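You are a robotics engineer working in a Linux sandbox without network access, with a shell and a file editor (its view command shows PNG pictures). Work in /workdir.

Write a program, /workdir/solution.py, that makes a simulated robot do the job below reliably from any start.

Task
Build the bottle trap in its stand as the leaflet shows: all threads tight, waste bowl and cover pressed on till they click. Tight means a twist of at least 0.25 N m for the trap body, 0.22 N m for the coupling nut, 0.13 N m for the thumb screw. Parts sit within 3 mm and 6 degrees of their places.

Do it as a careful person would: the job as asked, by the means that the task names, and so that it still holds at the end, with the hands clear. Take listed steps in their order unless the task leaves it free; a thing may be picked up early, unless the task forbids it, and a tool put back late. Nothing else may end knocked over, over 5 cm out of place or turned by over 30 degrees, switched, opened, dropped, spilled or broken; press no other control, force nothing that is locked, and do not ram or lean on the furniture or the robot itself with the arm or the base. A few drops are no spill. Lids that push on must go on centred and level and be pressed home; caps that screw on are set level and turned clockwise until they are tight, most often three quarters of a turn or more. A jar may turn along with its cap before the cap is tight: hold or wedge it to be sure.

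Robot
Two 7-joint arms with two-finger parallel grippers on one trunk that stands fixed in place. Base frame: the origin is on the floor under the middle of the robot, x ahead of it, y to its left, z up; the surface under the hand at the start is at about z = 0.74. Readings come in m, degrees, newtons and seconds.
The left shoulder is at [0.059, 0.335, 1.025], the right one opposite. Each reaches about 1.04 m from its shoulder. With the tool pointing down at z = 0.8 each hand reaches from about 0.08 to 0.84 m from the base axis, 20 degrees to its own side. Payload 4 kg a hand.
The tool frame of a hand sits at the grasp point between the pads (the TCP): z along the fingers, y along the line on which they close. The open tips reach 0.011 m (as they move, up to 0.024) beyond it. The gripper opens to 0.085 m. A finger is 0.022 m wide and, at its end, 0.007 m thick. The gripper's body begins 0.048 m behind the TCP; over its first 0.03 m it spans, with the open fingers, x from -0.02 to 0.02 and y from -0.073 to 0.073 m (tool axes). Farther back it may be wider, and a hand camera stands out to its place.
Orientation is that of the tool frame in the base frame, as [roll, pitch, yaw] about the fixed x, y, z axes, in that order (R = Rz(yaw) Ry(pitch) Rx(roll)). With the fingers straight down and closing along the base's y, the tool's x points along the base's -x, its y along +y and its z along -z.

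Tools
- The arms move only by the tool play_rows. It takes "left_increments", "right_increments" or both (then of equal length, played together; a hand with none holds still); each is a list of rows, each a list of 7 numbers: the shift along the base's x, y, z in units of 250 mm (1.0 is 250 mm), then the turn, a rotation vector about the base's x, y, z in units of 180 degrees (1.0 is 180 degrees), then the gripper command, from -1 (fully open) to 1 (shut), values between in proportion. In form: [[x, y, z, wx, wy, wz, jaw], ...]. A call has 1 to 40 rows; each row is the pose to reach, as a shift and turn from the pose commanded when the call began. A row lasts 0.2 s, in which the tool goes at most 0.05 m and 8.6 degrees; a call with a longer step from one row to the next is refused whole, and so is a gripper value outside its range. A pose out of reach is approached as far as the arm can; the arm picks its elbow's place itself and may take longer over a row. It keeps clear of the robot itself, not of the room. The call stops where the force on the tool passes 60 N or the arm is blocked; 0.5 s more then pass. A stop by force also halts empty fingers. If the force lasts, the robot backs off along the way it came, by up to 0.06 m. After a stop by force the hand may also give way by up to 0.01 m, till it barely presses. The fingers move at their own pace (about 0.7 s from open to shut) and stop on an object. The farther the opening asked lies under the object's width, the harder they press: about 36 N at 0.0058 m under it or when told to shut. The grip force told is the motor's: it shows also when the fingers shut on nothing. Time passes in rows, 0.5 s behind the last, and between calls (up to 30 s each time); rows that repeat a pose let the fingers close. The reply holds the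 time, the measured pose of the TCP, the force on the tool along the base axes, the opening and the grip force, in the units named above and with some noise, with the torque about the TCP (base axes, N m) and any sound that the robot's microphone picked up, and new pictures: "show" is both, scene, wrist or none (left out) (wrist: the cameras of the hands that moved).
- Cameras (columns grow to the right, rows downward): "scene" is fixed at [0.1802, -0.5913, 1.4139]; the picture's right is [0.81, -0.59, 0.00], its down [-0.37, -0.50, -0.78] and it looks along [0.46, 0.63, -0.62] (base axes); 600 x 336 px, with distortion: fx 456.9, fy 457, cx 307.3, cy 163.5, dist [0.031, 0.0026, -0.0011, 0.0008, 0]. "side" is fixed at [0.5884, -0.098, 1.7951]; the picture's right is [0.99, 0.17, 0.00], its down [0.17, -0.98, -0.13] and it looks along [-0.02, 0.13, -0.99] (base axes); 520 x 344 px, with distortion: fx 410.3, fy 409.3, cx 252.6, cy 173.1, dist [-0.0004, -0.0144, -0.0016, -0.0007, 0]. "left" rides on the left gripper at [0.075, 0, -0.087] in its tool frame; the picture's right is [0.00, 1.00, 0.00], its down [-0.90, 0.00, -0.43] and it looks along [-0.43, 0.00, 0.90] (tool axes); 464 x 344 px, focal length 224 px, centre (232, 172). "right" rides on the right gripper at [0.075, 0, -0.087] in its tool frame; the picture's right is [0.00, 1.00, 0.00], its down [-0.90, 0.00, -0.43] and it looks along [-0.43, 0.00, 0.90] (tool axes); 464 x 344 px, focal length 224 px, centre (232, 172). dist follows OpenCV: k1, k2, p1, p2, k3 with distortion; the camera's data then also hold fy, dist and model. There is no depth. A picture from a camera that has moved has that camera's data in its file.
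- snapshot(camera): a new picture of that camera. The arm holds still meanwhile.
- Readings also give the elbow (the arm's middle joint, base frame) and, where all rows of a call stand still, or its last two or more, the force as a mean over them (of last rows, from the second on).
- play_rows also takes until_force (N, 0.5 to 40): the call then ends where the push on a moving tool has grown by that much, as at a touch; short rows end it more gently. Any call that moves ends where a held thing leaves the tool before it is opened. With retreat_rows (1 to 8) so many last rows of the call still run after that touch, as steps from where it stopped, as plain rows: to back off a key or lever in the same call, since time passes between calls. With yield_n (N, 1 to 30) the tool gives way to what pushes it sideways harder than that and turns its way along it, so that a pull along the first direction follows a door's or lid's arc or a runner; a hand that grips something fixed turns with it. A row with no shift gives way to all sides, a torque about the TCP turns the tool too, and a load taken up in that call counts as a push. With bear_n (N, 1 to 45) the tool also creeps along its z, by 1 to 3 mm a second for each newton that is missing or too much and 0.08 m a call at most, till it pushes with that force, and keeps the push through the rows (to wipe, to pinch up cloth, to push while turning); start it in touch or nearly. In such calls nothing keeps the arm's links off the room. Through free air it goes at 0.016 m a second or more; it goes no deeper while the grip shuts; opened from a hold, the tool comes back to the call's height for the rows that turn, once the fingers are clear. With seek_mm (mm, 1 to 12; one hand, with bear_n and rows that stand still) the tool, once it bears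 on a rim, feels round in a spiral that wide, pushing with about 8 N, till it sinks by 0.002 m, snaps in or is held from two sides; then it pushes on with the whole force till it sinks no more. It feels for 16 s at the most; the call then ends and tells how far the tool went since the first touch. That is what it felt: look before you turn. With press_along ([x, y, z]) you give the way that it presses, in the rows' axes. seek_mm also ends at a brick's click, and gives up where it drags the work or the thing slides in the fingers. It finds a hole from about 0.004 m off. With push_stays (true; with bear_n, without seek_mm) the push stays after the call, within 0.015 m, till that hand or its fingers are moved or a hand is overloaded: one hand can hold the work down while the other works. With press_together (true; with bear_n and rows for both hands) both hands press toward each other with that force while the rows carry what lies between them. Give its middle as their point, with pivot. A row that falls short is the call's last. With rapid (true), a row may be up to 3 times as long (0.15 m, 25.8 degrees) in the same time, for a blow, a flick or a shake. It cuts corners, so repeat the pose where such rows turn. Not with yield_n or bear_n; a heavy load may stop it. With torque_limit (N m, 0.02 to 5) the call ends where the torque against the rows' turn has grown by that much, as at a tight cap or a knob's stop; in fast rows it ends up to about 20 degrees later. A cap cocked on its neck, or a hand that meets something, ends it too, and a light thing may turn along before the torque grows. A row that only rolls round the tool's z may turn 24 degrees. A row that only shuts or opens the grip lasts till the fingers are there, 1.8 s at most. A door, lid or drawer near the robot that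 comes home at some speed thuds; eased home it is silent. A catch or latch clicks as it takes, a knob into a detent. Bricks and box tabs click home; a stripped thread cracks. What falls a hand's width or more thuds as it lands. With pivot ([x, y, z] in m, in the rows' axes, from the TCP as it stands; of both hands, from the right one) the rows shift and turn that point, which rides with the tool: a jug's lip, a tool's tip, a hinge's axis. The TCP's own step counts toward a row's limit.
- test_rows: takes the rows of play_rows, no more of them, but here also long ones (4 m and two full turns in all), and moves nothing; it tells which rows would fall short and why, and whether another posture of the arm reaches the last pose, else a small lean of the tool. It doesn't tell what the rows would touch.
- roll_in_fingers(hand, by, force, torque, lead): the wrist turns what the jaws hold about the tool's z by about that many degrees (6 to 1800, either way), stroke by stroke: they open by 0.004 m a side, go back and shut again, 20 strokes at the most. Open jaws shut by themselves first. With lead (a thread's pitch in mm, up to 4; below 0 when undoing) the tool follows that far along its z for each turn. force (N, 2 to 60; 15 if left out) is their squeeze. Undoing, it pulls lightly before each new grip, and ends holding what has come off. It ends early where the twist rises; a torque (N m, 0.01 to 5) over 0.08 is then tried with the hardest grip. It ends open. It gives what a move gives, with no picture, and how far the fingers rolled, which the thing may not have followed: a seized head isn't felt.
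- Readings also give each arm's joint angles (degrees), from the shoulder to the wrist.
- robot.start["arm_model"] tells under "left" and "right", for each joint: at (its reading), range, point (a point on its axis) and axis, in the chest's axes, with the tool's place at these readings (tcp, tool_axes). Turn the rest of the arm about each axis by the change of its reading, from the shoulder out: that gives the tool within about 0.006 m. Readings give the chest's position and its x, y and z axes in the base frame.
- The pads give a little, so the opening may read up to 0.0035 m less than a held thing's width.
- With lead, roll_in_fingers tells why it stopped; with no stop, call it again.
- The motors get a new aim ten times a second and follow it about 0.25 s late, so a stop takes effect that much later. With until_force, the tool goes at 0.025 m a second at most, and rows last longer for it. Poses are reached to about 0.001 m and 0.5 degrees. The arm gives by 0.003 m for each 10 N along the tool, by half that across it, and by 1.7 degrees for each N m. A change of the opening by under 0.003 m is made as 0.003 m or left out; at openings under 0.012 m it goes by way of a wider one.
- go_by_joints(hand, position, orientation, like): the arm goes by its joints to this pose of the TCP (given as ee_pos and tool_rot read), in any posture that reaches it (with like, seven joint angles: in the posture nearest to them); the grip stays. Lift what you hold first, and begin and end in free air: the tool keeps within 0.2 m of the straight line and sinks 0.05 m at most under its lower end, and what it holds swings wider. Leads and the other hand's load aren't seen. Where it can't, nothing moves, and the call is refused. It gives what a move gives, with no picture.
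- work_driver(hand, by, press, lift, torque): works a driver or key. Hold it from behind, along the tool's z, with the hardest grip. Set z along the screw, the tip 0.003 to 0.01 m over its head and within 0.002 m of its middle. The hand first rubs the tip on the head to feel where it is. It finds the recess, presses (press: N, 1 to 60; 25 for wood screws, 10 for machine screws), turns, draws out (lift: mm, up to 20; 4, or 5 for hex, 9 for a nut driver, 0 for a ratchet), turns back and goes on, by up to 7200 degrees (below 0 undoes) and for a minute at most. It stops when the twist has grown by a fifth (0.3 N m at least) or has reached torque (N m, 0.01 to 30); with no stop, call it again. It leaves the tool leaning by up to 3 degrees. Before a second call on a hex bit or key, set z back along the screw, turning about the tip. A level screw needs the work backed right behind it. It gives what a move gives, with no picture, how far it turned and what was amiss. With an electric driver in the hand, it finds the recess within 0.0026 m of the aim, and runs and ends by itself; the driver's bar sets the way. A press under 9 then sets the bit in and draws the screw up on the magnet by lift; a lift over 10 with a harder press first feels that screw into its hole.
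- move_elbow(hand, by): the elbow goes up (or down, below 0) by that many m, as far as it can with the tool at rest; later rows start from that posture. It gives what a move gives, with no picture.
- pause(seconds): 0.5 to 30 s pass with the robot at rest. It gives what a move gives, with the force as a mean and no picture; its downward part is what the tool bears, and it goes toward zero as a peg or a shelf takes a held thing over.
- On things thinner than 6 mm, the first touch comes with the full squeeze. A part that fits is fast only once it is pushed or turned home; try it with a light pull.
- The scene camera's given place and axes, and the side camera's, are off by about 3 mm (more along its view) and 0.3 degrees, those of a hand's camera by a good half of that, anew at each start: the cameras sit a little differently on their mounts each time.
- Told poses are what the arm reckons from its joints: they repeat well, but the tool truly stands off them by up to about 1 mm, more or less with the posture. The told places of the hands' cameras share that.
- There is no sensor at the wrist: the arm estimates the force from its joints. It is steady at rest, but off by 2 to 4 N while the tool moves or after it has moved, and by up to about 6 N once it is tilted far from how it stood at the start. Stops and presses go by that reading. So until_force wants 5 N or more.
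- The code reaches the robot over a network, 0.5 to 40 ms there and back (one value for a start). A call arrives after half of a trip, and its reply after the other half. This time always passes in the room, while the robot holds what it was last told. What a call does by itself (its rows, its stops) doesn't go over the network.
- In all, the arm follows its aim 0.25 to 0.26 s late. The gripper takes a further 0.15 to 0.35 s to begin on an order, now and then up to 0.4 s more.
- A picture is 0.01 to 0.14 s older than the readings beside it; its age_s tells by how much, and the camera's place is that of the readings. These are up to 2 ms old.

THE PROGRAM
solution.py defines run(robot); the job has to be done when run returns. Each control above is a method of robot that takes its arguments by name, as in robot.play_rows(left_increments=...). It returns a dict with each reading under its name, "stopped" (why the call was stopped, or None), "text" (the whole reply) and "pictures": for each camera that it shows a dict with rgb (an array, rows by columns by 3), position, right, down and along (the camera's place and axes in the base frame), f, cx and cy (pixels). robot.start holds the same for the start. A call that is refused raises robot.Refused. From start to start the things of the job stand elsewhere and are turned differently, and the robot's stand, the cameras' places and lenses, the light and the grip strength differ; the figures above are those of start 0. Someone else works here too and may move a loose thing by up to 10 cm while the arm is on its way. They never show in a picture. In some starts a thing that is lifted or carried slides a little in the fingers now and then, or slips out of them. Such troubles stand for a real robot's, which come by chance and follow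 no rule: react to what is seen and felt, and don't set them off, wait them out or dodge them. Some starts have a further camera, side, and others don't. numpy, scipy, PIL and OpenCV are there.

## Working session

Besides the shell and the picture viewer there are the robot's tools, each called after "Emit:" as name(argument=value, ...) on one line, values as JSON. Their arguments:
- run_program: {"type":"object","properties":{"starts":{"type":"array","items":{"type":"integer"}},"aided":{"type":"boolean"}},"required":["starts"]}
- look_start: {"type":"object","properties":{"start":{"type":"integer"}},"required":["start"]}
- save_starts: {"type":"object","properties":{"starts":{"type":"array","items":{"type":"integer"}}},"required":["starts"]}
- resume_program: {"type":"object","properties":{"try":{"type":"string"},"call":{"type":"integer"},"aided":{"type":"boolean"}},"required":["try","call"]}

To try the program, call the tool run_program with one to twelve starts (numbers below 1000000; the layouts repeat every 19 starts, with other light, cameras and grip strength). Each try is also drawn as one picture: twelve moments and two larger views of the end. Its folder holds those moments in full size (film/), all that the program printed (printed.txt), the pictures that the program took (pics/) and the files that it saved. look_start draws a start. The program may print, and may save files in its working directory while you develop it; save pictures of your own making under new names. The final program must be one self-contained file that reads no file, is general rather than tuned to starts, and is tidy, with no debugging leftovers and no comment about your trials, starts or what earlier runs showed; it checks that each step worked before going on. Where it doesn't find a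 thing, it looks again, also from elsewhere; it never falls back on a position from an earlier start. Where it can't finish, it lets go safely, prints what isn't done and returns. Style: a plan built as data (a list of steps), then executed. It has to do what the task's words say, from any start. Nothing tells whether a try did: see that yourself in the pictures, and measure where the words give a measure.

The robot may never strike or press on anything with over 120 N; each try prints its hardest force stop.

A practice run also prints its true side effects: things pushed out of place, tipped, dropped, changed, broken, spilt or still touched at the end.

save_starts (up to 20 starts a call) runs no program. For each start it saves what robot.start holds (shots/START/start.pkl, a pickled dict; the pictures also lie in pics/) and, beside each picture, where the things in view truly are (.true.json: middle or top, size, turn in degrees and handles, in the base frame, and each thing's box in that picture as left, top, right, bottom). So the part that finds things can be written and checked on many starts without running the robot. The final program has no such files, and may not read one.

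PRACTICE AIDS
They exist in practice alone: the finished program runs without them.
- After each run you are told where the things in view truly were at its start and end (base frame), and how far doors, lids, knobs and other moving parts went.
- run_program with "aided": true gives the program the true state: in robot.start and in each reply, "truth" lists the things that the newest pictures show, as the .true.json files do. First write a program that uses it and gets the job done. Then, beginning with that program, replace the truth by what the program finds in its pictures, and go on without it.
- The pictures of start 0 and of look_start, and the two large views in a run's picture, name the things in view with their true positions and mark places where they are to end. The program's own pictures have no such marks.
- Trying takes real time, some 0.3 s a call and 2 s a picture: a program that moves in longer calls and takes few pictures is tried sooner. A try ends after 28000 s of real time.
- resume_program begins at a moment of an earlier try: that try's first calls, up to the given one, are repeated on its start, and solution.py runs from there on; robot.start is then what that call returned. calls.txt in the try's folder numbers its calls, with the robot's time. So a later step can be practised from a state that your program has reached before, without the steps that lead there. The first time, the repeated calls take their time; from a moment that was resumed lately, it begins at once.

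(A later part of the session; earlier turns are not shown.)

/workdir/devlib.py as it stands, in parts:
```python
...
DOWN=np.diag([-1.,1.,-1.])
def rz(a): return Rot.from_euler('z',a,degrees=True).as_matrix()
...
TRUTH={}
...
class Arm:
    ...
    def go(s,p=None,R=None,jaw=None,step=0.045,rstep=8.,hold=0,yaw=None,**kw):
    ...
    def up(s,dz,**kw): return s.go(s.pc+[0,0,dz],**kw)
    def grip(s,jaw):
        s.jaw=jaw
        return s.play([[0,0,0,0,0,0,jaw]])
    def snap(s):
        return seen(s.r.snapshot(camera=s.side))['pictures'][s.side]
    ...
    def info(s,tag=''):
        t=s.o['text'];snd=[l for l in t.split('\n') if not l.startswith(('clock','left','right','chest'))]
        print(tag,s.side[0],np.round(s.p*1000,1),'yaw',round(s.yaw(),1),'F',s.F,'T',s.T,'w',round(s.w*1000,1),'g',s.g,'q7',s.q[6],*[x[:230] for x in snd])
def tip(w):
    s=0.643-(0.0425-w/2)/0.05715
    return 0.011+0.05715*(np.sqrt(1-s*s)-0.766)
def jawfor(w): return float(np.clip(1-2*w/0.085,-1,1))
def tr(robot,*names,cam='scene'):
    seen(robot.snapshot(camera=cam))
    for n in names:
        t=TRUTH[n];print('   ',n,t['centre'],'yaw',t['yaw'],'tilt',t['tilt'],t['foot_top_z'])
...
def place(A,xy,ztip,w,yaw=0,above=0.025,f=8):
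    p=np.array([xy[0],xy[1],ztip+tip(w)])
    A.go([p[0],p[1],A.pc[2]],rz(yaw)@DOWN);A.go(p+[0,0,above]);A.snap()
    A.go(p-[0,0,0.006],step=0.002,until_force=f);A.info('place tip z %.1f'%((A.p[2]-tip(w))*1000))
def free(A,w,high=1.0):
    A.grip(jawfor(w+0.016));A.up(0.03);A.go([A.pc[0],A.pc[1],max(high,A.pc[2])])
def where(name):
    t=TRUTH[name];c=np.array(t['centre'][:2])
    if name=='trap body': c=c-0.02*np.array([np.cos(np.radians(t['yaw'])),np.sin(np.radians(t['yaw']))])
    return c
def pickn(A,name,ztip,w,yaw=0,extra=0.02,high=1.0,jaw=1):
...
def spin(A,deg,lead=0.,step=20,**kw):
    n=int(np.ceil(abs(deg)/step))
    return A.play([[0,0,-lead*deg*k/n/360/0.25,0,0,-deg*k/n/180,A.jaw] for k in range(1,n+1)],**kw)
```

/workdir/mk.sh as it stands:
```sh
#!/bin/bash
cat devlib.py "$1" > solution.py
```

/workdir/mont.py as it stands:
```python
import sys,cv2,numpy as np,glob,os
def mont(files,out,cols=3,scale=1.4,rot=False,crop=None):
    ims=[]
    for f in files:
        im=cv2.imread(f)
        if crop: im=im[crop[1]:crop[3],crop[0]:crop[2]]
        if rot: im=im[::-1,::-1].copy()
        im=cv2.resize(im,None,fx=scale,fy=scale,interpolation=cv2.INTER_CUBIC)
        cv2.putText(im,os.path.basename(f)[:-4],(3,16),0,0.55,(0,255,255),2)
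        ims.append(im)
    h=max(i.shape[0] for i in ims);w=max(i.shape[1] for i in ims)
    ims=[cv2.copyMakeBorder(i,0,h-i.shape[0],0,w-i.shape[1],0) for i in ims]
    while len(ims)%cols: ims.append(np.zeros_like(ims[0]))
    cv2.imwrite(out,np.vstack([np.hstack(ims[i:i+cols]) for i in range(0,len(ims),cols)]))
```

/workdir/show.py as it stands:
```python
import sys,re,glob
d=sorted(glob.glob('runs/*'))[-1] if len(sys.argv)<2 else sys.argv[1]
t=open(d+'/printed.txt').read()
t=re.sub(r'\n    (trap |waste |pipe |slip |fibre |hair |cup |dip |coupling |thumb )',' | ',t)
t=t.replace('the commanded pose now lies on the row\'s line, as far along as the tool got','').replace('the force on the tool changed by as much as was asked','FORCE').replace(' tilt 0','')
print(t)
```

View /workdir/v/a.png

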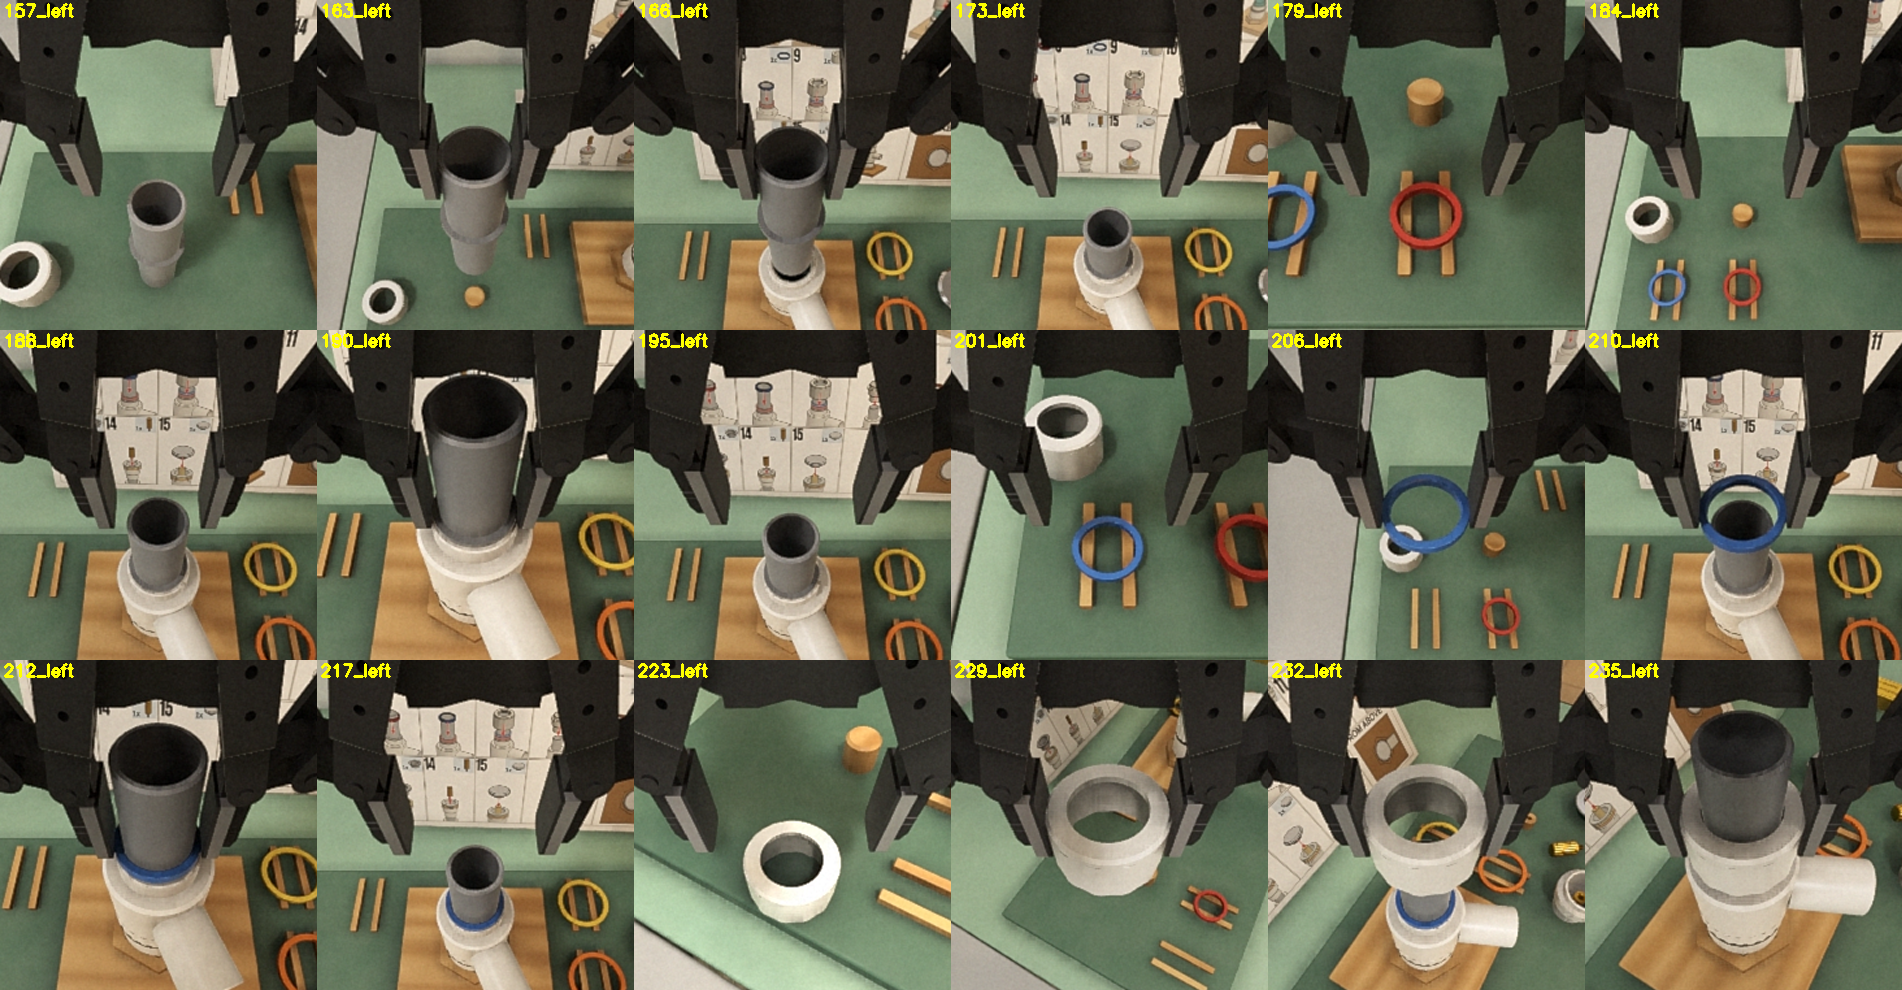

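```bash
cd /workdir; grep -n "" runs/010_start7/calls.txt | sed -n '136,150p' | cut -d: -f2 | tr '\n' ';'; cat > e6.py <<'EOF'
def run(robot):
    L=Arm(robot,'left');R=Arm(robot,'right');T=TRUTH;B=0.756
    tr(robot,'trap stand')
    for name,yaw,ws in (('pipe washer',0,(39,38,37,35,32,25,0)),('waste gasket',40,(58,56,54,50,0)),('fibre washer',-40,(58,56,0))):
      A=L if name=='pipe washer' else R
      if A is R: L.go([0.42,0.38,1.1])
      for w in ws:
        W=0.041 if A is L else 0.06
        A.go([*where(name),0.95],rz(yaw)@DOWN,jaw=jawfor(W+0.01));A.snap()
        p=np.array([*where(name),B+0.008+tip(W if w else W*0.6)]);A.go(p+[0,0,0.02]);A.go(p,step=0.01);A.grip(jawfor(w/1000));A.info('g%d'%w);A.up(0.01,step=0.005);A.snap();A.info('up');print('   ',T[name]['foot_top_z'],T[name]['size'],T[name]['tilt'])
        A.up(-0.01,step=0.005);A.grip(jawfor(W+0.01));A.up(0.03)
EOF
./mk.sh e6.py
```

```text
136 181.5 s play_rows;137 181.5 s snapshot;138 183.2 s play_rows;139 184.1 s play_rows;140 184.1 s snapshot;141 192.6 s play_rows;142 194.4 s play_rows;143 195.9 s play_rows;144 196.6 s play_rows;145 197.6 s play_rows;146 197.6 s snapshot;147 197.6 s snapshot;148 198.3 s play_rows;149 200.2 s play_rows;150 201.0 s play_rows;
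```

Emit:
resume_program(try="010_start7", call=147, aided=true)

```text
start 7: the program ran to its end; ended at 354 s after 153 calls; force stops 0; side effects: none; picture: runs/011_start7/film.png
truly, at the start (base frame, m): trap cup middle [0.461, 0.131, 0.785], turned -90.0 degrees; hair sieve middle [0.46, 0.032, 0.78], turned -22.0 degrees; cup seal middle [0.641, 0.131, 0.765], turned -90.0 degrees; dip pipe middle [0.551, 0.221, 0.819], turned -90.0 degrees; pipe washer middle [0.461, 0.221, 0.766], turned -90.0 degrees; slip ring middle [0.461, 0.306, 0.765], turned -90.0 degrees; waste gasket middle [0.551, -0.129, 0.765], turned -90.0 degrees; fibre washer middle [0.641, -0.129, 0.765], turned -90.0 degrees; waste strainer middle [0.478, -0.285, 0.765], turned -161.0 degrees; trap body middle [0.641, 0.241, 0.794], turned 90.0 degrees; coupling nut middle [0.544, 0.335, 0.77], turned 14.0 degrees; waste bowl middle [0.461, -0.129, 0.78], turned -90.0 degrees; thumb screw middle [0.492, -0.203, 0.765], turned -143.0 degrees; waste cover middle [0.59, -0.21, 0.765], turned 71.0 degrees; trap stand middle [0.586, 0.001, 0.773], turned -90.0 degrees; trap parts board middle [0.546, 0.001, 0.759], turned -90.0 degrees
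truly, at the end (base frame, m): trap cup middle [0.587, 0.001, 0.805], turned -93.0 degrees; cup seal middle [0.587, 0.001, 0.818], turned -92.0 degrees; dip pipe middle [0.587, 0.001, 0.888], turned -90.0 degrees; pipe washer middle [0.462, 0.209, 0.766], turned -94.0 degrees; slip ring middle [0.461, 0.306, 0.765], turned -90.0 degrees; waste gasket middle [0.548, -0.125, 0.765], turned -93.0 degrees; fibre washer middle [0.639, -0.13, 0.765], turned -89.0 degrees; waste strainer middle [0.478, -0.285, 0.765], turned -161.0 degrees; trap body middle [0.568, -0.007, 0.859], turned -157.0 degrees; coupling nut middle [0.544, 0.335, 0.77], turned 14.0 degrees; waste bowl middle [0.461, -0.129, 0.78], turned -90.0 degrees; thumb screw middle [0.491, -0.201, 0.765], turned 126.0 degrees; waste cover middle [0.59, -0.21, 0.765], turned 71.0 degrees; trap stand middle [0.587, 0.001, 0.773], turned -90.0 degrees; trap parts board middle [0.546, 0.001, 0.759], turned -90.0 degrees; leaflet middle [0.862, -0.068, 0.873], turned -92.0 degrees
truly, parts that move: brown mailer left inner wall turns from 90 (shut) to 0 (open) degrees: 0 at the start, 0 to 0 on the way, 0 at the end; brown mailer left wall top turns from 90 (shut) to 0 (open) degrees: 0 at the start, 0 to 0 on the way, 0 at the end
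 [ 0.13 -0.24  0.06] w 32.4 g 0.5 q7 156.0
    [0.769, 0.776] [0.041, 0.041, 0.007] 0
g25 l [462.2 219.8 788. ] yaw 0.3 F [-0.5 -1.   3.8] T [ 0.18 -0.17  0.16] w 24.8 g 3.6 q7 155.1
up l [462.3 220.1 797.5] yaw 0.3 F [-0.3 -1.4 -0.1] T [ 0.19 -0.09  0.04] w 24.8 g 4.1 q7 155.3
    [0.773, 0.78] [0.041, 0.041, 0.007] 0
g0 l [462.1 219.6 789.6] yaw 0.3 F [-0.5 -1.4  3.5] T [ 0.06 -0.09  0.13] w 19.2 g 35.2 q7 155.8
up l [462.4 219.9 798.6] yaw 0.3 F [-0.4 -1.4  0.4] T [ 0.2  -0.13  0.  ] w 19.2 g 35.6 q7 155.9
    [0.771, 0.779] [0.041, 0.041, 0.007] 1
g58 r [ 551.3 -129.4  783.5] yaw 40.0 F [ 0.2  0.4 -0.1] T [-0.08 -0.01 -0.17] w 58.4 g 0.5 q7 165.0
up r [ 551.3 -128.7  793.5] yaw 40.0 F [ 2.  -0.1 -1.4] T [-0.02  0.3  -0.13] w 58.4 g 0.1 q7 165.4
    [0.763, 0.768] [0.06, 0.06, 0.005] 0
g56 r [ 551.  -128.8  783.3] yaw 40.0 F [ 0.7  0.5 -0.6] T [ 0.03  0.12 -0.19] w 56.8 g 1.0 q7 164.9
up r [ 551.2 -129.5  793.1] yaw 40.0 F [ 0.4 -0.4 -1.7] T [ 0.16  0.01 -0.13] w 56.4 g 0.1 q7 165.4
    [0.763, 0.768] [0.06, 0.06, 0.005] 0
g54 r [ 550.9 -127.9  783.3] yaw 40.0 F [ 1.6 -1.2  0.8] T [ 0.21  0.2  -0.09] w 55.2 g 1.1 q7 164.8
up r [ 551.2 -128.3  793.7] yaw 40.0 F [ 1.7 -1.  -3.2] T [ 0.27  0.22 -0.09] w 54.4 g 0.1 q7 165.3
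    [0.763, 0.768] [0.06, 0.06, 0.005] 0
g50 r [ 552.  -127.1  784. ] yaw 40.0 F [ 1.6 -0.4  2.1] T [-0.14  0.08 -0.08] w 50.0 g 1.5 q7 164.7
up r [ 551.2 -127.1  793.3] yaw 40.0 F [ 1.8 -0.6 -2.2] T [ 0.03  0.18 -0.03] w 49.2 g 0.1 q7 165.1
    [0.763, 0.768] [0.06, 0.06, 0.005] 0
g0 r [ 550.6 -126.3  786.9] yaw 40.0 F [ 0.1 -1.3  0. ] T [ 0.13  0.07 -0.21] w 0.0 g 26.2 q7 164.7
up r [ 550.9 -126.6  797.6] yaw 40.0 F [ 1.9 -1.2 -2.6] T [ 0.16  0.11 -0.11] w 0.0 g 25.2 q7 165.1
    [0.763, 0.768] [0.06, 0.06, 0.005] 0
g58 r [ 640.7 -128.5  783.1] yaw -40.1 F [ 0.2  0.4 -0.2] T [-0.09 -0.02 -0.13] w 59.2 g 3.6 q7 104.6
up r [ 641.5 -128.3  793.5] yaw -40.1 F [ 1.3 -1.  -1. ] T [ 0.12  0.15 -0.13] w 59.2 g 3.4 q7 104.8
    [0.774, 0.778] [0.06, 0.06, 0.004] 0
g56 r [ 640.7 -128.8  783.6] yaw -40.1 F [ 1.2 -1.5  0.8] T [ 0.23  0.11 -0.06] w 59.2 g 16.9 q7 104.8
up r [ 640.3 -128.6  792.3] yaw -40.0 F [ 2.5  0.  -0.9] T [ 0.03  0.3  -0.09] w 59.2 g 16.9 q7 104.9
    [0.772, 0.776] [0.06, 0.06, 0.004] 0
g0 r [ 640.5 -129.   787.1] yaw -40.0 F [ 0.9 -0.2 -0.2] T [ 0.25  0.24 -0.02] w 0.0 g 25.7 q7 105.0
up r [ 640.7 -129.3  796.7] yaw -40.0 F [ 2.1 -0.8 -2.1] T [ 0.16  0.25 -0.15] w 0.0 g 26.0 q7 105.2
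    [0.763, 0.767] [0.06, 0.06, 0.004] 0
```

```bash
cd /workdir; python3 show.py | head -18; python3 -c "
from mont import mont;import glob
f=sorted(glob.glob('runs/011_start7/pics/*_left.png'))[-14:][1::2]+sorted(glob.glob('runs/011_start7/pics/*_right.png'))[-16:][1::2]
print(len(f));mont(f,'v/a.png',5,2,True,(142,150,322,280))"
```

```text
    trap stand [0.587, 0.001, 0.773] yaw -90.0 [0.756, 0.79]
g39 l [461.3 220.8 787.1] yaw 0.0 F [ 0.4 -1.4  3.4] T [0.2  0.   0.16] w 39.2 g 0.5 q7 157.8
up l [461.3 221.2 797. ] yaw 0.0 F [-0.3 -2.   0.4] T [ 0.35 -0.02 -0.03] w 38.8 g 0.1 q7 157.9
    [0.763, 0.77] [0.041, 0.041, 0.007] 0
g38 l [462.7 221.2 787.6] yaw -0.1 F [-0.6 -1.2  2.4] T [ 0.24 -0.17  0.1 ] w 38.0 g 0.4 q7 157.5
up l [462.6 220.5 797. ] yaw -0.1 F [-0.8 -1.4  0.4] T [ 0.17 -0.08 -0.07] w 37.6 g 0.1 q7 157.5
    [0.763, 0.77] [0.041, 0.041, 0.007] 0
g37 l [462.6 221.  787.1] yaw -0.1 F [-1.4 -1.2  2.4] T [ 0.23 -0.21  0.24] w 37.6 g 1.6 q7 156.9
up l [463.2 221.1 797.6] yaw -0.2 F [-1.5 -0.3  0.5] T [ 0.11 -0.15  0.02] w 36.8 g 0.1 q7 157.1
    [0.763, 0.77] [0.041, 0.041, 0.007] 0
g35 l [462.6 221.  781.5] yaw 0.4 F [-0.9 -1.   1.6] T [ 0.16 -0.21  0.15] w 35.2 g 0.8 q7 155.9
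up l [462.2 220.7 791.4] yaw 0.4 F [-0.9 -1.3 -0.2] T [ 0.19 -0.1   0.1 ] w 35.6 g 2.0 q7 156.0
    [0.768, 0.775] [0.041, 0.041, 0.007] 0
g32 l [462.3 219.7 787.2] yaw 0.3 F [-1.1 -0.5  0.3] T [ 0.17 -0.14  0.13] w 32.8 g 1.7 q7 155.8
up l [462.3 220.2 797.8] yaw 0.4 F [-1.5 -1.  -0.7] T [ 0.13 -0.24  0.06] w 32.4 g 0.5 q7 156.0
    [0.769, 0.776] [0.041, 0.041, 0.007] 0
g25 l [462.2 219.8 788. ] yaw 0.3 F [-0.5 -1.   3.8] T [ 0.18 -0.17  0.16] w 24.8 g 3.6 q7 155.1
up l [462.3 220.1 797.5] yaw 0.3 F [-0.3 -1.4 -0.1] T [ 0.19 -0.09  0.04] w 24.8 g 4.1 q7 155.3
15
```

View /workdir/v/a.png

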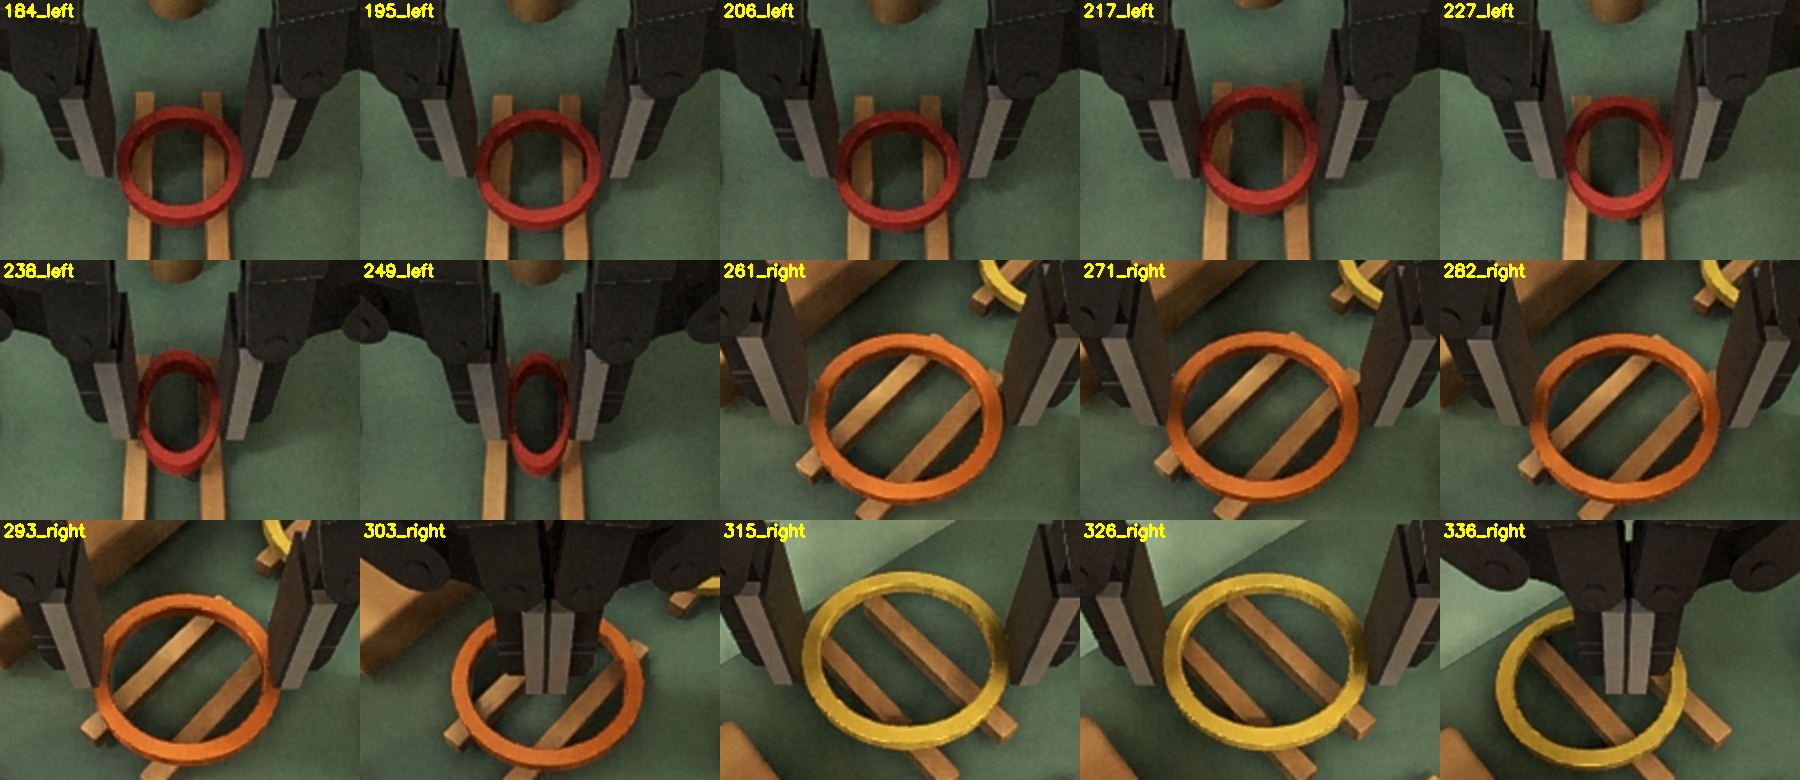

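```bash
cd /workdir; cat > e6.py <<'EOF'
def run(robot):
    L=Arm(robot,'left');R=Arm(robot,'right');T=TRUTH;B=0.756
    tr(robot,'trap stand');S=T['trap stand']['centre'][:2]
    pickn(L,'pipe washer',B+0.0075,0.041,0,extra=0.012,high=1.0,jaw=jawfor(0.024));L.snap();L.info('up');tr(robot,'pipe washer')
    L.go([*S,1.0]);L.go([*S,0.952+tip(0.024)+0.002]);L.snap();tr(robot,'pipe washer')
    for w in (30,35,39,42,50):
        L.grip(jawfor(w/1000));L.snap();L.info('open');print('   ',T['pipe washer']['centre'],T['pipe washer']['tilt'])
    L.up(0.03)
    pickn(L,'slip ring',B+0.008,0.041,0,extra=0.012,high=1.0,jaw=jawfor(0.039));L.snap();L.info('up')
    place(L,S,0.907+0.001,0.041,0,above=0.055);L.snap();tr(robot,'slip ring');free(L,0.041,1.0);L.snap();tr(robot,'slip ring','dip pipe')
    pickn(L,'coupling nut',B+0.012,0.051,300,extra=0.016,high=1.02);L.snap();L.info('up')
    place(L,S,0.893+0.012,0.051,300,above=0.07);L.snap();tr(robot,'coupling nut')
    for i in range(6):
        for j in range(2):
            o=spin(L,150,step=10,bear_n=15,torque_limit=0.35);L.info('spin');tr(robot,'coupling nut','trap body','dip pipe')
            if o['stopped']: return
        L.grip(jawfor(0.064));L.info('open');L.go([*S,L.pc[2]+0.001]);L.info('up');spin(L,-300);L.info('back');L.grip(1);L.info('shut')
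EOF
./mk.sh e6.py
```

```text
(no output)
```

Emit:
resume_program(try="010_start7", call=147, aided=true)

```text
start 7: the program ran to its end; ended at 307 s after 82 calls; force stops 0; side effects: st body is still touched; st nut is still touched; picture: runs/012_start7/film.png
truly, at the start (base frame, m): trap cup middle [0.461, 0.131, 0.785], turned -90.0 degrees; hair sieve middle [0.46, 0.032, 0.78], turned -22.0 degrees; cup seal middle [0.641, 0.131, 0.765], turned -90.0 degrees; dip pipe middle [0.551, 0.221, 0.819], turned -90.0 degrees; pipe washer middle [0.461, 0.221, 0.766], turned -90.0 degrees; slip ring middle [0.461, 0.306, 0.765], turned -90.0 degrees; waste gasket middle [0.551, -0.129, 0.765], turned -90.0 degrees; fibre washer middle [0.641, -0.129, 0.765], turned -90.0 degrees; waste strainer middle [0.478, -0.285, 0.765], turned -161.0 degrees; trap body middle [0.641, 0.241, 0.794], turned 90.0 degrees; coupling nut middle [0.544, 0.335, 0.77], turned 14.0 degrees; waste bowl middle [0.461, -0.129, 0.78], turned -90.0 degrees; thumb screw middle [0.492, -0.203, 0.765], turned -143.0 degrees; waste cover middle [0.59, -0.21, 0.765], turned 71.0 degrees; trap stand middle [0.586, 0.001, 0.773], turned -90.0 degrees; trap parts board middle [0.546, 0.001, 0.759], turned -90.0 degrees
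truly, at the end (base frame, m): trap cup middle [0.587, 0.001, 0.805], turned -88.0 degrees; cup seal middle [0.587, 0.001, 0.818], turned -87.0 degrees; dip pipe middle [0.587, 0.001, 0.888], turned 146.0 degrees; waste gasket middle [0.551, -0.129, 0.765], turned -90.0 degrees; fibre washer middle [0.641, -0.129, 0.765], turned -90.0 degrees; waste strainer middle [0.478, -0.285, 0.765], turned -161.0 degrees; trap body middle [0.569, -0.008, 0.859], turned -154.0 degrees; coupling nut middle [0.587, 0.001, 0.904], turned 121.0 degrees; waste bowl middle [0.461, -0.129, 0.78], turned -90.0 degrees; thumb screw middle [0.491, -0.201, 0.765], turned 126.0 degrees; waste cover middle [0.59, -0.21, 0.765], turned 71.0 degrees; trap stand middle [0.587, 0.001, 0.773], turned -90.0 degrees; trap parts board middle [0.546, 0.001, 0.759], turned -90.0 degrees; leaflet middle [0.862, -0.068, 0.873], turned -92.0 degrees; brown mailer left inner wall middle [0.509, -0.483, 0.741], turned to 0.0 degrees (shut 90.0, open 0.0); brown mailer left wall top middle [0.509, -0.517, 0.741], turned to 0.0 degrees (shut 90.0, open 0.0)
truly, parts that move: brown mailer left inner wall turns from 90 (shut) to 0 (open) degrees: 0 at the start, 0 to 0 on the way, 0 at the end; brown mailer left wall top turns from 90 (shut) to 0 (open) degrees: 0 at the start, 0 to 0 on the way, 0 at the end

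    coupling nut [0.587, 0.001, 0.907] yaw 14.0 tilt 0 [0.893, 0.922]
spin l [587.7   0.6 924.7] yaw 150.1 F [-1.5 -1.1 12.8] T [0.17 0.07 0.12] w 50.4 g 35.1 q7 -1.1
    coupling nut [0.587, 0.001, 0.906] yaw -136.0 tilt 0 [0.892, 0.921]
    trap body [0.568, -0.007, 0.859] yaw -157.0 tilt 0 [0.821, 0.897]
    dip pipe [0.587, 0.001, 0.888] yaw -90.0 tilt 0 [0.825, 0.952]
spin l [586.8   0.7 923.3] yaw 0.2 F [-2.8  0.9 13.2] T [ 0.11 -0.06  0.09] w 50.4 g 34.9 q7 134.6
    coupling nut [0.587, 0.0, 0.906] yaw 75.0 tilt 0 [0.891, 0.92]
    trap body [0.568, -0.007, 0.859] yaw -157.0 tilt 0 [0.821, 0.897]
    dip pipe [0.588, 0.0, 0.888] yaw -90.0 tilt 0 [0.825, 0.952]
open l [586.8   0.8 923.5] yaw 0.2 F [-0.6 -0.6  0.4] T [ 0.12 -0.13  0.06] w 64.8 g 0.1 q7 134.6
up l [587.2   2.  914.2] yaw 0.2 F [-1.5 -0.6 -0.1] T [ 0.17 -0.27  0.1 ] w 64.8 g 0.1 q7 134.8
back l [587.    1.7 914. ] yaw -59.7 F [-0.4 -1.4  1. ] T [ 0.1  -0.05  0.04] w 64.8 g 0.1 q7 -125.3
shut l [586.8   1.5 913.7] yaw -59.8 F [-0.1 -1.4  1.1] T [0.14 0.03 0.07] w 50.8 g 35.3 q7 -125.3
spin l [587.8   0.6 912.6] yaw 150.1 F [-4.7  0.1 15.3] T [ 0.09 -0.05  0.14] w 50.8 g 36.3 q7 12.4
    coupling nut [0.587, 0.001, 0.905] yaw -75.0 tilt 0 [0.89, 0.919]
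    trap body [0.568, -0.007, 0.859] yaw -158.0 tilt 0 [0.821, 0.897]
    dip pipe [0.587, 0.001, 0.888] yaw -90.0 tilt 0 [0.825, 0.952]
spin l [586.8   1.1 911.5] yaw 0.0 F [-3.6  1.  14.9] T [0.18 0.05 0.15] w 50.8 g 35.7 q7 146.2
    coupling nut [0.587, 0.001, 0.904] yaw 135.0 tilt 0 [0.889, 0.918]
    trap body [0.568, -0.007, 0.859] yaw -157.0 tilt 0 [0.821, 0.897]
    dip pipe [0.587, 0.001, 0.888] yaw -90.0 tilt 0 [0.825, 0.952]
open l [586.8   1.1 911.7] yaw 0.0 F [-0.9 -0.3  0.5] T [ 0.   -0.18  0.13] w 64.0 g 0.1 q7 146.2
up l [587.8   1.5 903.9] yaw 0.0 F [-0.6 -0.1  4.4] T [ 0.06 -0.23  0.14] w 64.0 g 0.1 q7 146.2
back l [587.3   1.8 904. ] yaw -59.8 F [-1.5 -0.7  4.5] T [ 0.09 -0.2   0.04] w 64.0 g 0.1 q7 -124.6
shut l [587.3   1.2 906.1] yaw -59.6 F [-2.7 -0.5  7.7] T [ 0.13 -0.16  0.07] w 50.8 g 35.6 q7 -125.0
spin l [587.    1.3 906.1] yaw -78.1 F [-1.1 -0.7  3.2] T [ 0.13 -0.17 -0.15] w 50.8 g 35.5 q7 -107.8 stopped in row 3 (left hand): the torque grew by the amount asked; the commanded pose is now the measured one
    coupling nut [0.587, 0.001, 0.904] yaw 121.0 tilt 0 [0.889, 0.918]
    trap body [0.569, -0.008, 0.859] yaw -154.0 tilt 0 [0.821, 0.897]
    dip pipe [0.587, 0.001, 0.888] yaw 146.0 tilt 0 [0.825, 0.952]
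```

```bash
cd /workdir; python3 show.py | cut -c1-260
```

```text
    trap stand [0.587, 0.001, 0.773] yaw -90.0 [0.756, 0.79]
pick pipe washer l [461.5 221.1 787.3] yaw 0.0 F [-2.4 -1.5  2.5] T [ 0.17 -0.24  0.13] w 25.2 g 3.3 q7 157.5
up l [ 461.8  221.3 1001. ] yaw -0.0 F [ 0.1 -0.8  0.6] T [ 0.1  -0.02 -0.04] w 25.2 g 3.6 q7 160.7 | washer [0.461, 0.221, 0.98] yaw -90.0 tilt 1 [0.976, 0.984] | washer [0.588, 0.001, 0.957] yaw -90.0 tilt 1 [0.954, 0.961]
open l [587.9   1.  978.3] yaw -0.0 F [-0.6 -1.3  1.6] T [ 0.19 -0.04  0.06] w 30.4 g 1.2 q7 144.0
    [0.588, 0.001, 0.955] 0
open l [587.9   1.  978.4] yaw -0.0 F [-0.6 -1.3  1.5] T [ 0.19 -0.04  0.07] w 36.0 g 0.6 q7 144.0
    [0.588, 0.001, 0.955] 1
open l [587.9   1.  978.4] yaw -0.0 F [-0.6 -1.4  1.6] T [ 0.2  -0.05  0.06] w 38.8 g 0.1 q7 144.0
    [0.587, 0.001, 0.903] 0
open l [587.9   1.  978.4] yaw -0.0 F [-0.6 -1.3  1.7] T [ 0.18 -0.04  0.06] w 41.6 g 0.1 q7 144.0
    [0.587, 0.001, 0.903] 0
open l [587.9   1.  978.4] yaw -0.0 F [-0.6 -1.3  1.6] T [ 0.19 -0.04  0.06] w 50.8 g 0.0 q7 144.0
    [0.587, 0.001, 0.903] 0
pick slip ring l [462.  305.8 786.7] yaw -0.1 F [-1.1 -1.4  0.5] T [ 0.26 -0.13 -0.01] w 40.8 g 21.2 q7 156.9
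up l [ 461.5  306.1 1001.5] yaw -0.0 F [-0.7 -0.3  0.5] T [ 0.08 -0.2   0.04] w 40.4 g 20.3 q7 168.1
place tip z 908.6 l [587.8   0.6 931. ] yaw 0.1 F [-0.9 -0.6  2.1] T [ 0.18 -0.06  0.1 ] w 40.4 g 34.8 q7 137.6 stopped in row 31 (left hand): FORCE;  | ring [0.587, 0.0, 0.909] yaw -81.0 [0.907, 0.912] | ring [0.587, 0.0, 0.909] yaw -81.0 [0.907, 0.912] | pip
pick coupling nut l [543.6 335.9 789.1] yaw -59.8 F [-1.  -0.9  1.6] T [ 0.07 -0.29  0.14] w 50.8 g 35.5 q7 -92.1
up l [ 543.8  336.3 1020.1] yaw -59.8 F [ 0.  -1.1 -1. ] T [ 0.19 -0.04  0.03] w 50.8 g 35.6 q7 -103.3
place tip z 905.1 l [586.5   1.6 926. ] yaw -59.8 F [-1.5 -0.2  3.1] T [ 0.02 -0.25  0.1 ] w 50.8 g 35.4 q7 -137.1 stopped in row 38 (left hand): FORCE;  | nut [0.587, 0.001, 0.907] yaw 14.0 [0.893, 0.922]
spin l [587.7   0.6 924.7] yaw 150.1 F [-1.5 -1.1 12.8] T [0.17 0.07 0.12] w 50.4 g 35.1 q7 -1.1 | nut [0.587, 0.001, 0.906] yaw -136.0 [0.892, 0.921] | body [0.568, -0.007, 0.859] yaw -157.0 [0.821, 0.897] | pipe [0.587, 0.001, 0.888] yaw -90.0 [0.825, 0.952]
spin l [586.8   0.7 923.3] yaw 0.2 F [-2.8  0.9 13.2] T [ 0.11 -0.06  0.09] w 50.4 g 34.9 q7 134.6 | nut [0.587, 0.0, 0.906] yaw 75.0 [0.891, 0.92] | body [0.568, -0.007, 0.859] yaw -157.0 [0.821, 0.897] | pipe [0.588, 0.0, 0.888] yaw -90.0 [0.825, 0.952]
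open l [586.8   0.8 923.5] yaw 0.2 F [-0.6 -0.6  0.4] T [ 0.12 -0.13  0.06] w 64.8 g 0.1 q7 134.6
up l [587.2   2.  914.2] yaw 0.2 F [-1.5 -0.6 -0.1] T [ 0.17 -0.27  0.1 ] w 64.8 g 0.1 q7 134.8
back l [587.    1.7 914. ] yaw -59.7 F [-0.4 -1.4  1. ] T [ 0.1  -0.05  0.04] w 64.8 g 0.1 q7 -125.3
shut l [586.8   1.5 913.7] yaw -59.8 F [-0.1 -1.4  1.1] T [0.14 0.03 0.07] w 50.8 g 35.3 q7 -125.3
spin l [587.8   0.6 912.6] yaw 150.1 F [-4.7  0.1 15.3] T [ 0.09 -0.05  0.14] w 50.8 g 36.3 q7 12.4 | nut [0.587, 0.001, 0.905] yaw -75.0 [0.89, 0.919] | body [0.568, -0.007, 0.859] yaw -158.0 [0.821, 0.897] | pipe [0.587, 0.001, 0.888] yaw -90.0 [0.825, 0.952
spin l [586.8   1.1 911.5] yaw 0.0 F [-3.6  1.  14.9] T [0.18 0.05 0.15] w 50.8 g 35.7 q7 146.2 | nut [0.587, 0.001, 0.904] yaw 135.0 [0.889, 0.918] | body [0.568, -0.007, 0.859] yaw -157.0 [0.821, 0.897] | pipe [0.587, 0.001, 0.888] yaw -90.0 [0.825, 0.952]
open l [586.8   1.1 911.7] yaw 0.0 F [-0.9 -0.3  0.5] T [ 0.   -0.18  0.13] w 64.0 g 0.1 q7 146.2
up l [587.8   1.5 903.9] yaw 0.0 F [-0.6 -0.1  4.4] T [ 0.06 -0.23  0.14] w 64.0 g 0.1 q7 146.2
back l [587.3   1.8 904. ] yaw -59.8 F [-1.5 -0.7  4.5] T [ 0.09 -0.2   0.04] w 64.0 g 0.1 q7 -124.6
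shut l [587.3   1.2 906.1] yaw -59.6 F [-2.7 -0.5  7.7] T [ 0.13 -0.16  0.07] w 50.8 g 35.6 q7 -125.0
spin l [587.    1.3 906.1] yaw -78.1 F [-1.1 -0.7  3.2] T [ 0.13 -0.17 -0.15] w 50.8 g 35.5 q7 -107.8 stopped in row 3 (left hand): the torque grew by the amount asked; the commanded pose is now the measured one | nut [0.587, 0.001, 0.904] yaw 121.0 [0.889, 0.
```

```bash
cd /workdir; cat > e6.py <<'EOF'
def run(robot):
    L=Arm(robot,'left');R=Arm(robot,'right');T=TRUTH;B=0.756
    L.grip(jawfor(0.066));L.up(0.1);L.go([0.42,0.38,1.1],yaw=-250)
    tr(robot,'trap stand','dip pipe');S=T['dip pipe']['centre'][:2]
    pickn(R,'waste bowl',B+0.0415,0.0484,0,extra=0.02,high=1.05);R.snap()
    place(R,S,0.932+0.0415,0.0484,0,above=0.03);tr(robot,'waste bowl')
    for i in range(14):
        R.up(-0.001,hold=2);R.info('press')
        if 'click' in R.o['text']: break
    tr(robot,'waste bowl');R.up(-0.002,hold=2);R.info('press');R.up(0.003)
    free(R,0.0484,1.05);R.snap();tr(robot,'waste bowl');top=T['waste bowl']['foot_top_z'][1]
    pickn(R,'waste gasket',B+0.007,0.06,-90,extra=0.01,high=1.04,jaw=jawfor(0.036));R.snap();R.info('up');tr(robot,'waste gasket')
    R.go([*S,1.04]);R.go([*S,top+tip(0.036)+0.002]);R.snap();tr(robot,'waste gasket')
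    for w in (45,52,57,61,70):
        R.grip(jawfor(w/1000));R.snap();R.info('open');print('   ',T['waste gasket']['centre'],T['waste gasket']['tilt'])
    R.up(0.03)
    pickn(R,'fibre washer',B+0.008,0.06,-90,extra=0.01,high=1.04,jaw=jawfor(0.055));R.snap()
    place(R,S,top-0.0025+0.001,0.06,-90,above=0.02);free(R,0.06,1.04);R.snap();tr(robot,'fibre washer')
    pickn(R,'waste strainer',B+0.015,0.059,-90,extra=0.012,high=1.05);R.snap()
    place(R,S,top+0.002,0.059,-90,above=0.03);free(R,0.06,1.04);R.snap();tr(robot,'waste strainer')
    R.go([*where('thumb screw'),1.04],DOWN);R.go([*where('thumb screw'),0.84]);R.snap();print(T['thumb screw'])
EOF
./mk.sh e6.py; tail -1 runs/012_start7/calls.txt
```

```text
229 307.3 s snapshot
```

Emit:
resume_program(try="012_start7", call=228, aided=true)

```text
start 7: the program ran to its end; ended at 423 s after 108 calls; force stops 0; side effects: none; picture: runs/013_start7/film.png
truly, at the start (base frame, m): trap cup middle [0.461, 0.131, 0.785], turned -90.0 degrees; hair sieve middle [0.46, 0.032, 0.78], turned -22.0 degrees; cup seal middle [0.641, 0.131, 0.765], turned -90.0 degrees; dip pipe middle [0.551, 0.221, 0.819], turned -90.0 degrees; pipe washer middle [0.461, 0.221, 0.766], turned -90.0 degrees; slip ring middle [0.461, 0.306, 0.765], turned -90.0 degrees; waste gasket middle [0.551, -0.129, 0.765], turned -90.0 degrees; fibre washer middle [0.641, -0.129, 0.765], turned -90.0 degrees; waste strainer middle [0.478, -0.285, 0.765], turned -161.0 degrees; trap body middle [0.641, 0.241, 0.794], turned 90.0 degrees; coupling nut middle [0.544, 0.335, 0.77], turned 14.0 degrees; waste bowl middle [0.461, -0.129, 0.78], turned -90.0 degrees; thumb screw middle [0.492, -0.203, 0.765], turned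 -143.0 degrees; waste cover middle [0.59, -0.21, 0.765], turned 71.0 degrees; trap stand middle [0.586, 0.001, 0.773], turned -90.0 degrees; trap parts board middle [0.546, 0.001, 0.759], turned -90.0 degrees
truly, at the end (base frame, m): trap cup middle [0.587, 0.005, 0.809], turned -90.0 degrees; cup seal middle [0.587, 0.008, 0.822], turned -90.0 degrees; dip pipe middle [0.588, 0.02, 0.891], turned 135.0 degrees; pipe washer middle [0.588, 0.023, 0.906], turned 135.0 degrees; slip ring middle [0.588, 0.024, 0.911], turned 135.0 degrees; waste gasket middle [0.553, -0.128, 0.765], turned -90.0 degrees; fibre washer middle [0.589, 0.036, 0.977], turned -89.0 degrees; waste strainer middle [0.473, -0.285, 0.765], turned -162.0 degrees; trap body middle [0.569, 0.006, 0.864], turned -157.0 degrees; coupling nut middle [0.588, 0.022, 0.906], turned 103.0 degrees; waste bowl middle [0.589, 0.032, 0.959], turned -84.0 degrees; thumb screw middle [0.491, -0.201, 0.765], turned 126.0 degrees; waste cover middle [0.59, -0.21, 0.765], turned 71.0 degrees; trap parts board middle [0.546, 0.001, 0.759], turned -90.0 degrees; trap stand middle [0.587, 0.001, 0.773], turned -90.0 degrees; fudge box middle [0.596, -0.412, 0.749], turned -3.0 degrees
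truly, parts that move: brown mailer left inner wall turns from 90 (shut) to 0 (open) degrees: 0 at the start, 0 to 0 on the way, 0 at the end; brown mailer left wall top turns from 90 (shut) to 0 (open) degrees: 0 at the start, 0 to 0 on the way, 0 at the end
] w 48.0 g 34.3 q7 135.1
press r [587.2   1.4 997.2] yaw 0.1 F [-0.8 -2.1 15.6] T [ 0.25 -0.07 -0.18] w 48.0 g 34.5 q7 135.0
press r [587.3   1.2 996. ] yaw 0.1 F [ 0. -2. 17.] T [ 0.25 -0.01 -0.13] w 48.0 g 34.6 q7 134.9 heard: snap
    waste bowl [0.588, 0.002, 0.958] yaw -84.0 tilt 0 [0.934, 0.982]
press r [587.4   1.2 996. ] yaw 0.1 F [-0.1 -2.1 20.2] T [ 0.12  0.12 -0.12] w 48.0 g 35.1 q7 134.9
    waste bowl [0.587, 0.001, 0.958] yaw -84.0 tilt 0 [0.934, 0.982]
pick waste gasket r [ 553.1 -128.4  786. ] yaw -90.0 F [ 0.6  0.4 -0.3] T [-0.11  0.12 -0.1 ] w 36.8 g 2.1 q7 53.6 stopped in row 1 (right hand): the held thing left the tool; the commanded pose is now the measured one
up r [ 551.1 -129.7 1040.7] yaw -90.0 F [ 0.7 -1.3 -1.2] T [ 0.22  0.14 -0.06] w 36.0 g 0.0 q7 59.3
    waste gasket [0.553, -0.128, 0.765] yaw -90.0 tilt 0 [0.763, 0.768]
    waste gasket [0.553, -0.128, 0.765] yaw -90.0 tilt 0 [0.763, 0.768]
open r [ 586.9    0.7 1007.5] yaw -90.0 F [ 1.4  0.  -0.4] T [ 0.05  0.07 -0.09] w 44.8 g 0.1 q7 51.2
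    [0.553, -0.128, 0.765] 0
open r [ 587.     0.6 1007.4] yaw -90.0 F [ 1.4  0.  -0.3] T [ 0.05  0.07 -0.08] w 51.6 g 0.1 q7 51.2
    [0.553, -0.128, 0.765] 0
open r [ 587.     0.6 1007.4] yaw -90.0 F [ 1.5  0.1 -0.4] T [ 0.03  0.08 -0.09] w 56.8 g 0.1 q7 51.2
    [0.553, -0.128, 0.765] 0
open r [ 586.9    0.6 1007.4] yaw -90.0 F [ 1.5  0.2 -0.3] T [ 0.02  0.09 -0.08] w 60.8 g 0.1 q7 51.2
    [0.553, -0.128, 0.765] 0
open r [ 587.     0.6 1007.4] yaw -90.0 F [ 1.2  0.  -0.2] T [ 0.04  0.06 -0.08] w 70.8 g 0.1 q7 51.2
    [0.553, -0.128, 0.765] 0
pick fibre washer r [ 641.2 -128.6  783.1] yaw -89.9 F [ 0.8 -0.8 -0.8] T [0.16 0.15 0.01] w 59.6 g 20.5 q7 60.1
place tip z 974.7 r [587.4   1.  993.7] yaw -90.0 F [ 2.5 -1.   0.2] T [ 0.21  0.27 -0.09] w 59.6 g 20.7 q7 51.4
    fibre washer [0.587, 0.001, 0.976] yaw -90.0 tilt 0 [0.974, 0.978]
pick waste strainer r [ 478.4 -284.7  789.8] yaw -89.9 F [ 1.4  0.2 -0.6] T [-0.01  0.25 -0.2 ] w 59.6 g 35.8 q7 68.1
place tip z 989.2 r [ 587.1    1.2 1008.4] yaw -90.0 F [ 1.4 -0.8  0.7] T [0.19 0.09 0.  ] w 0.0 g 26.0 q7 51.3 stopped in row 18 (right hand): the force on the tool changed by as much as was asked; the commanded pose now lies on the row's line, as far along as the tool got
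    waste strainer [0.473, -0.285, 0.765] yaw -162.0 tilt 0 [0.756, 0.775]
{'name': 'thumb screw', 'centre': [0.491, -0.201, 0.765], 'size': [0.018, 0.018, 0.043], 'yaw': 126.0, 'tilt': 90, 'foot_top_z': [0.754, 0.776]}
```

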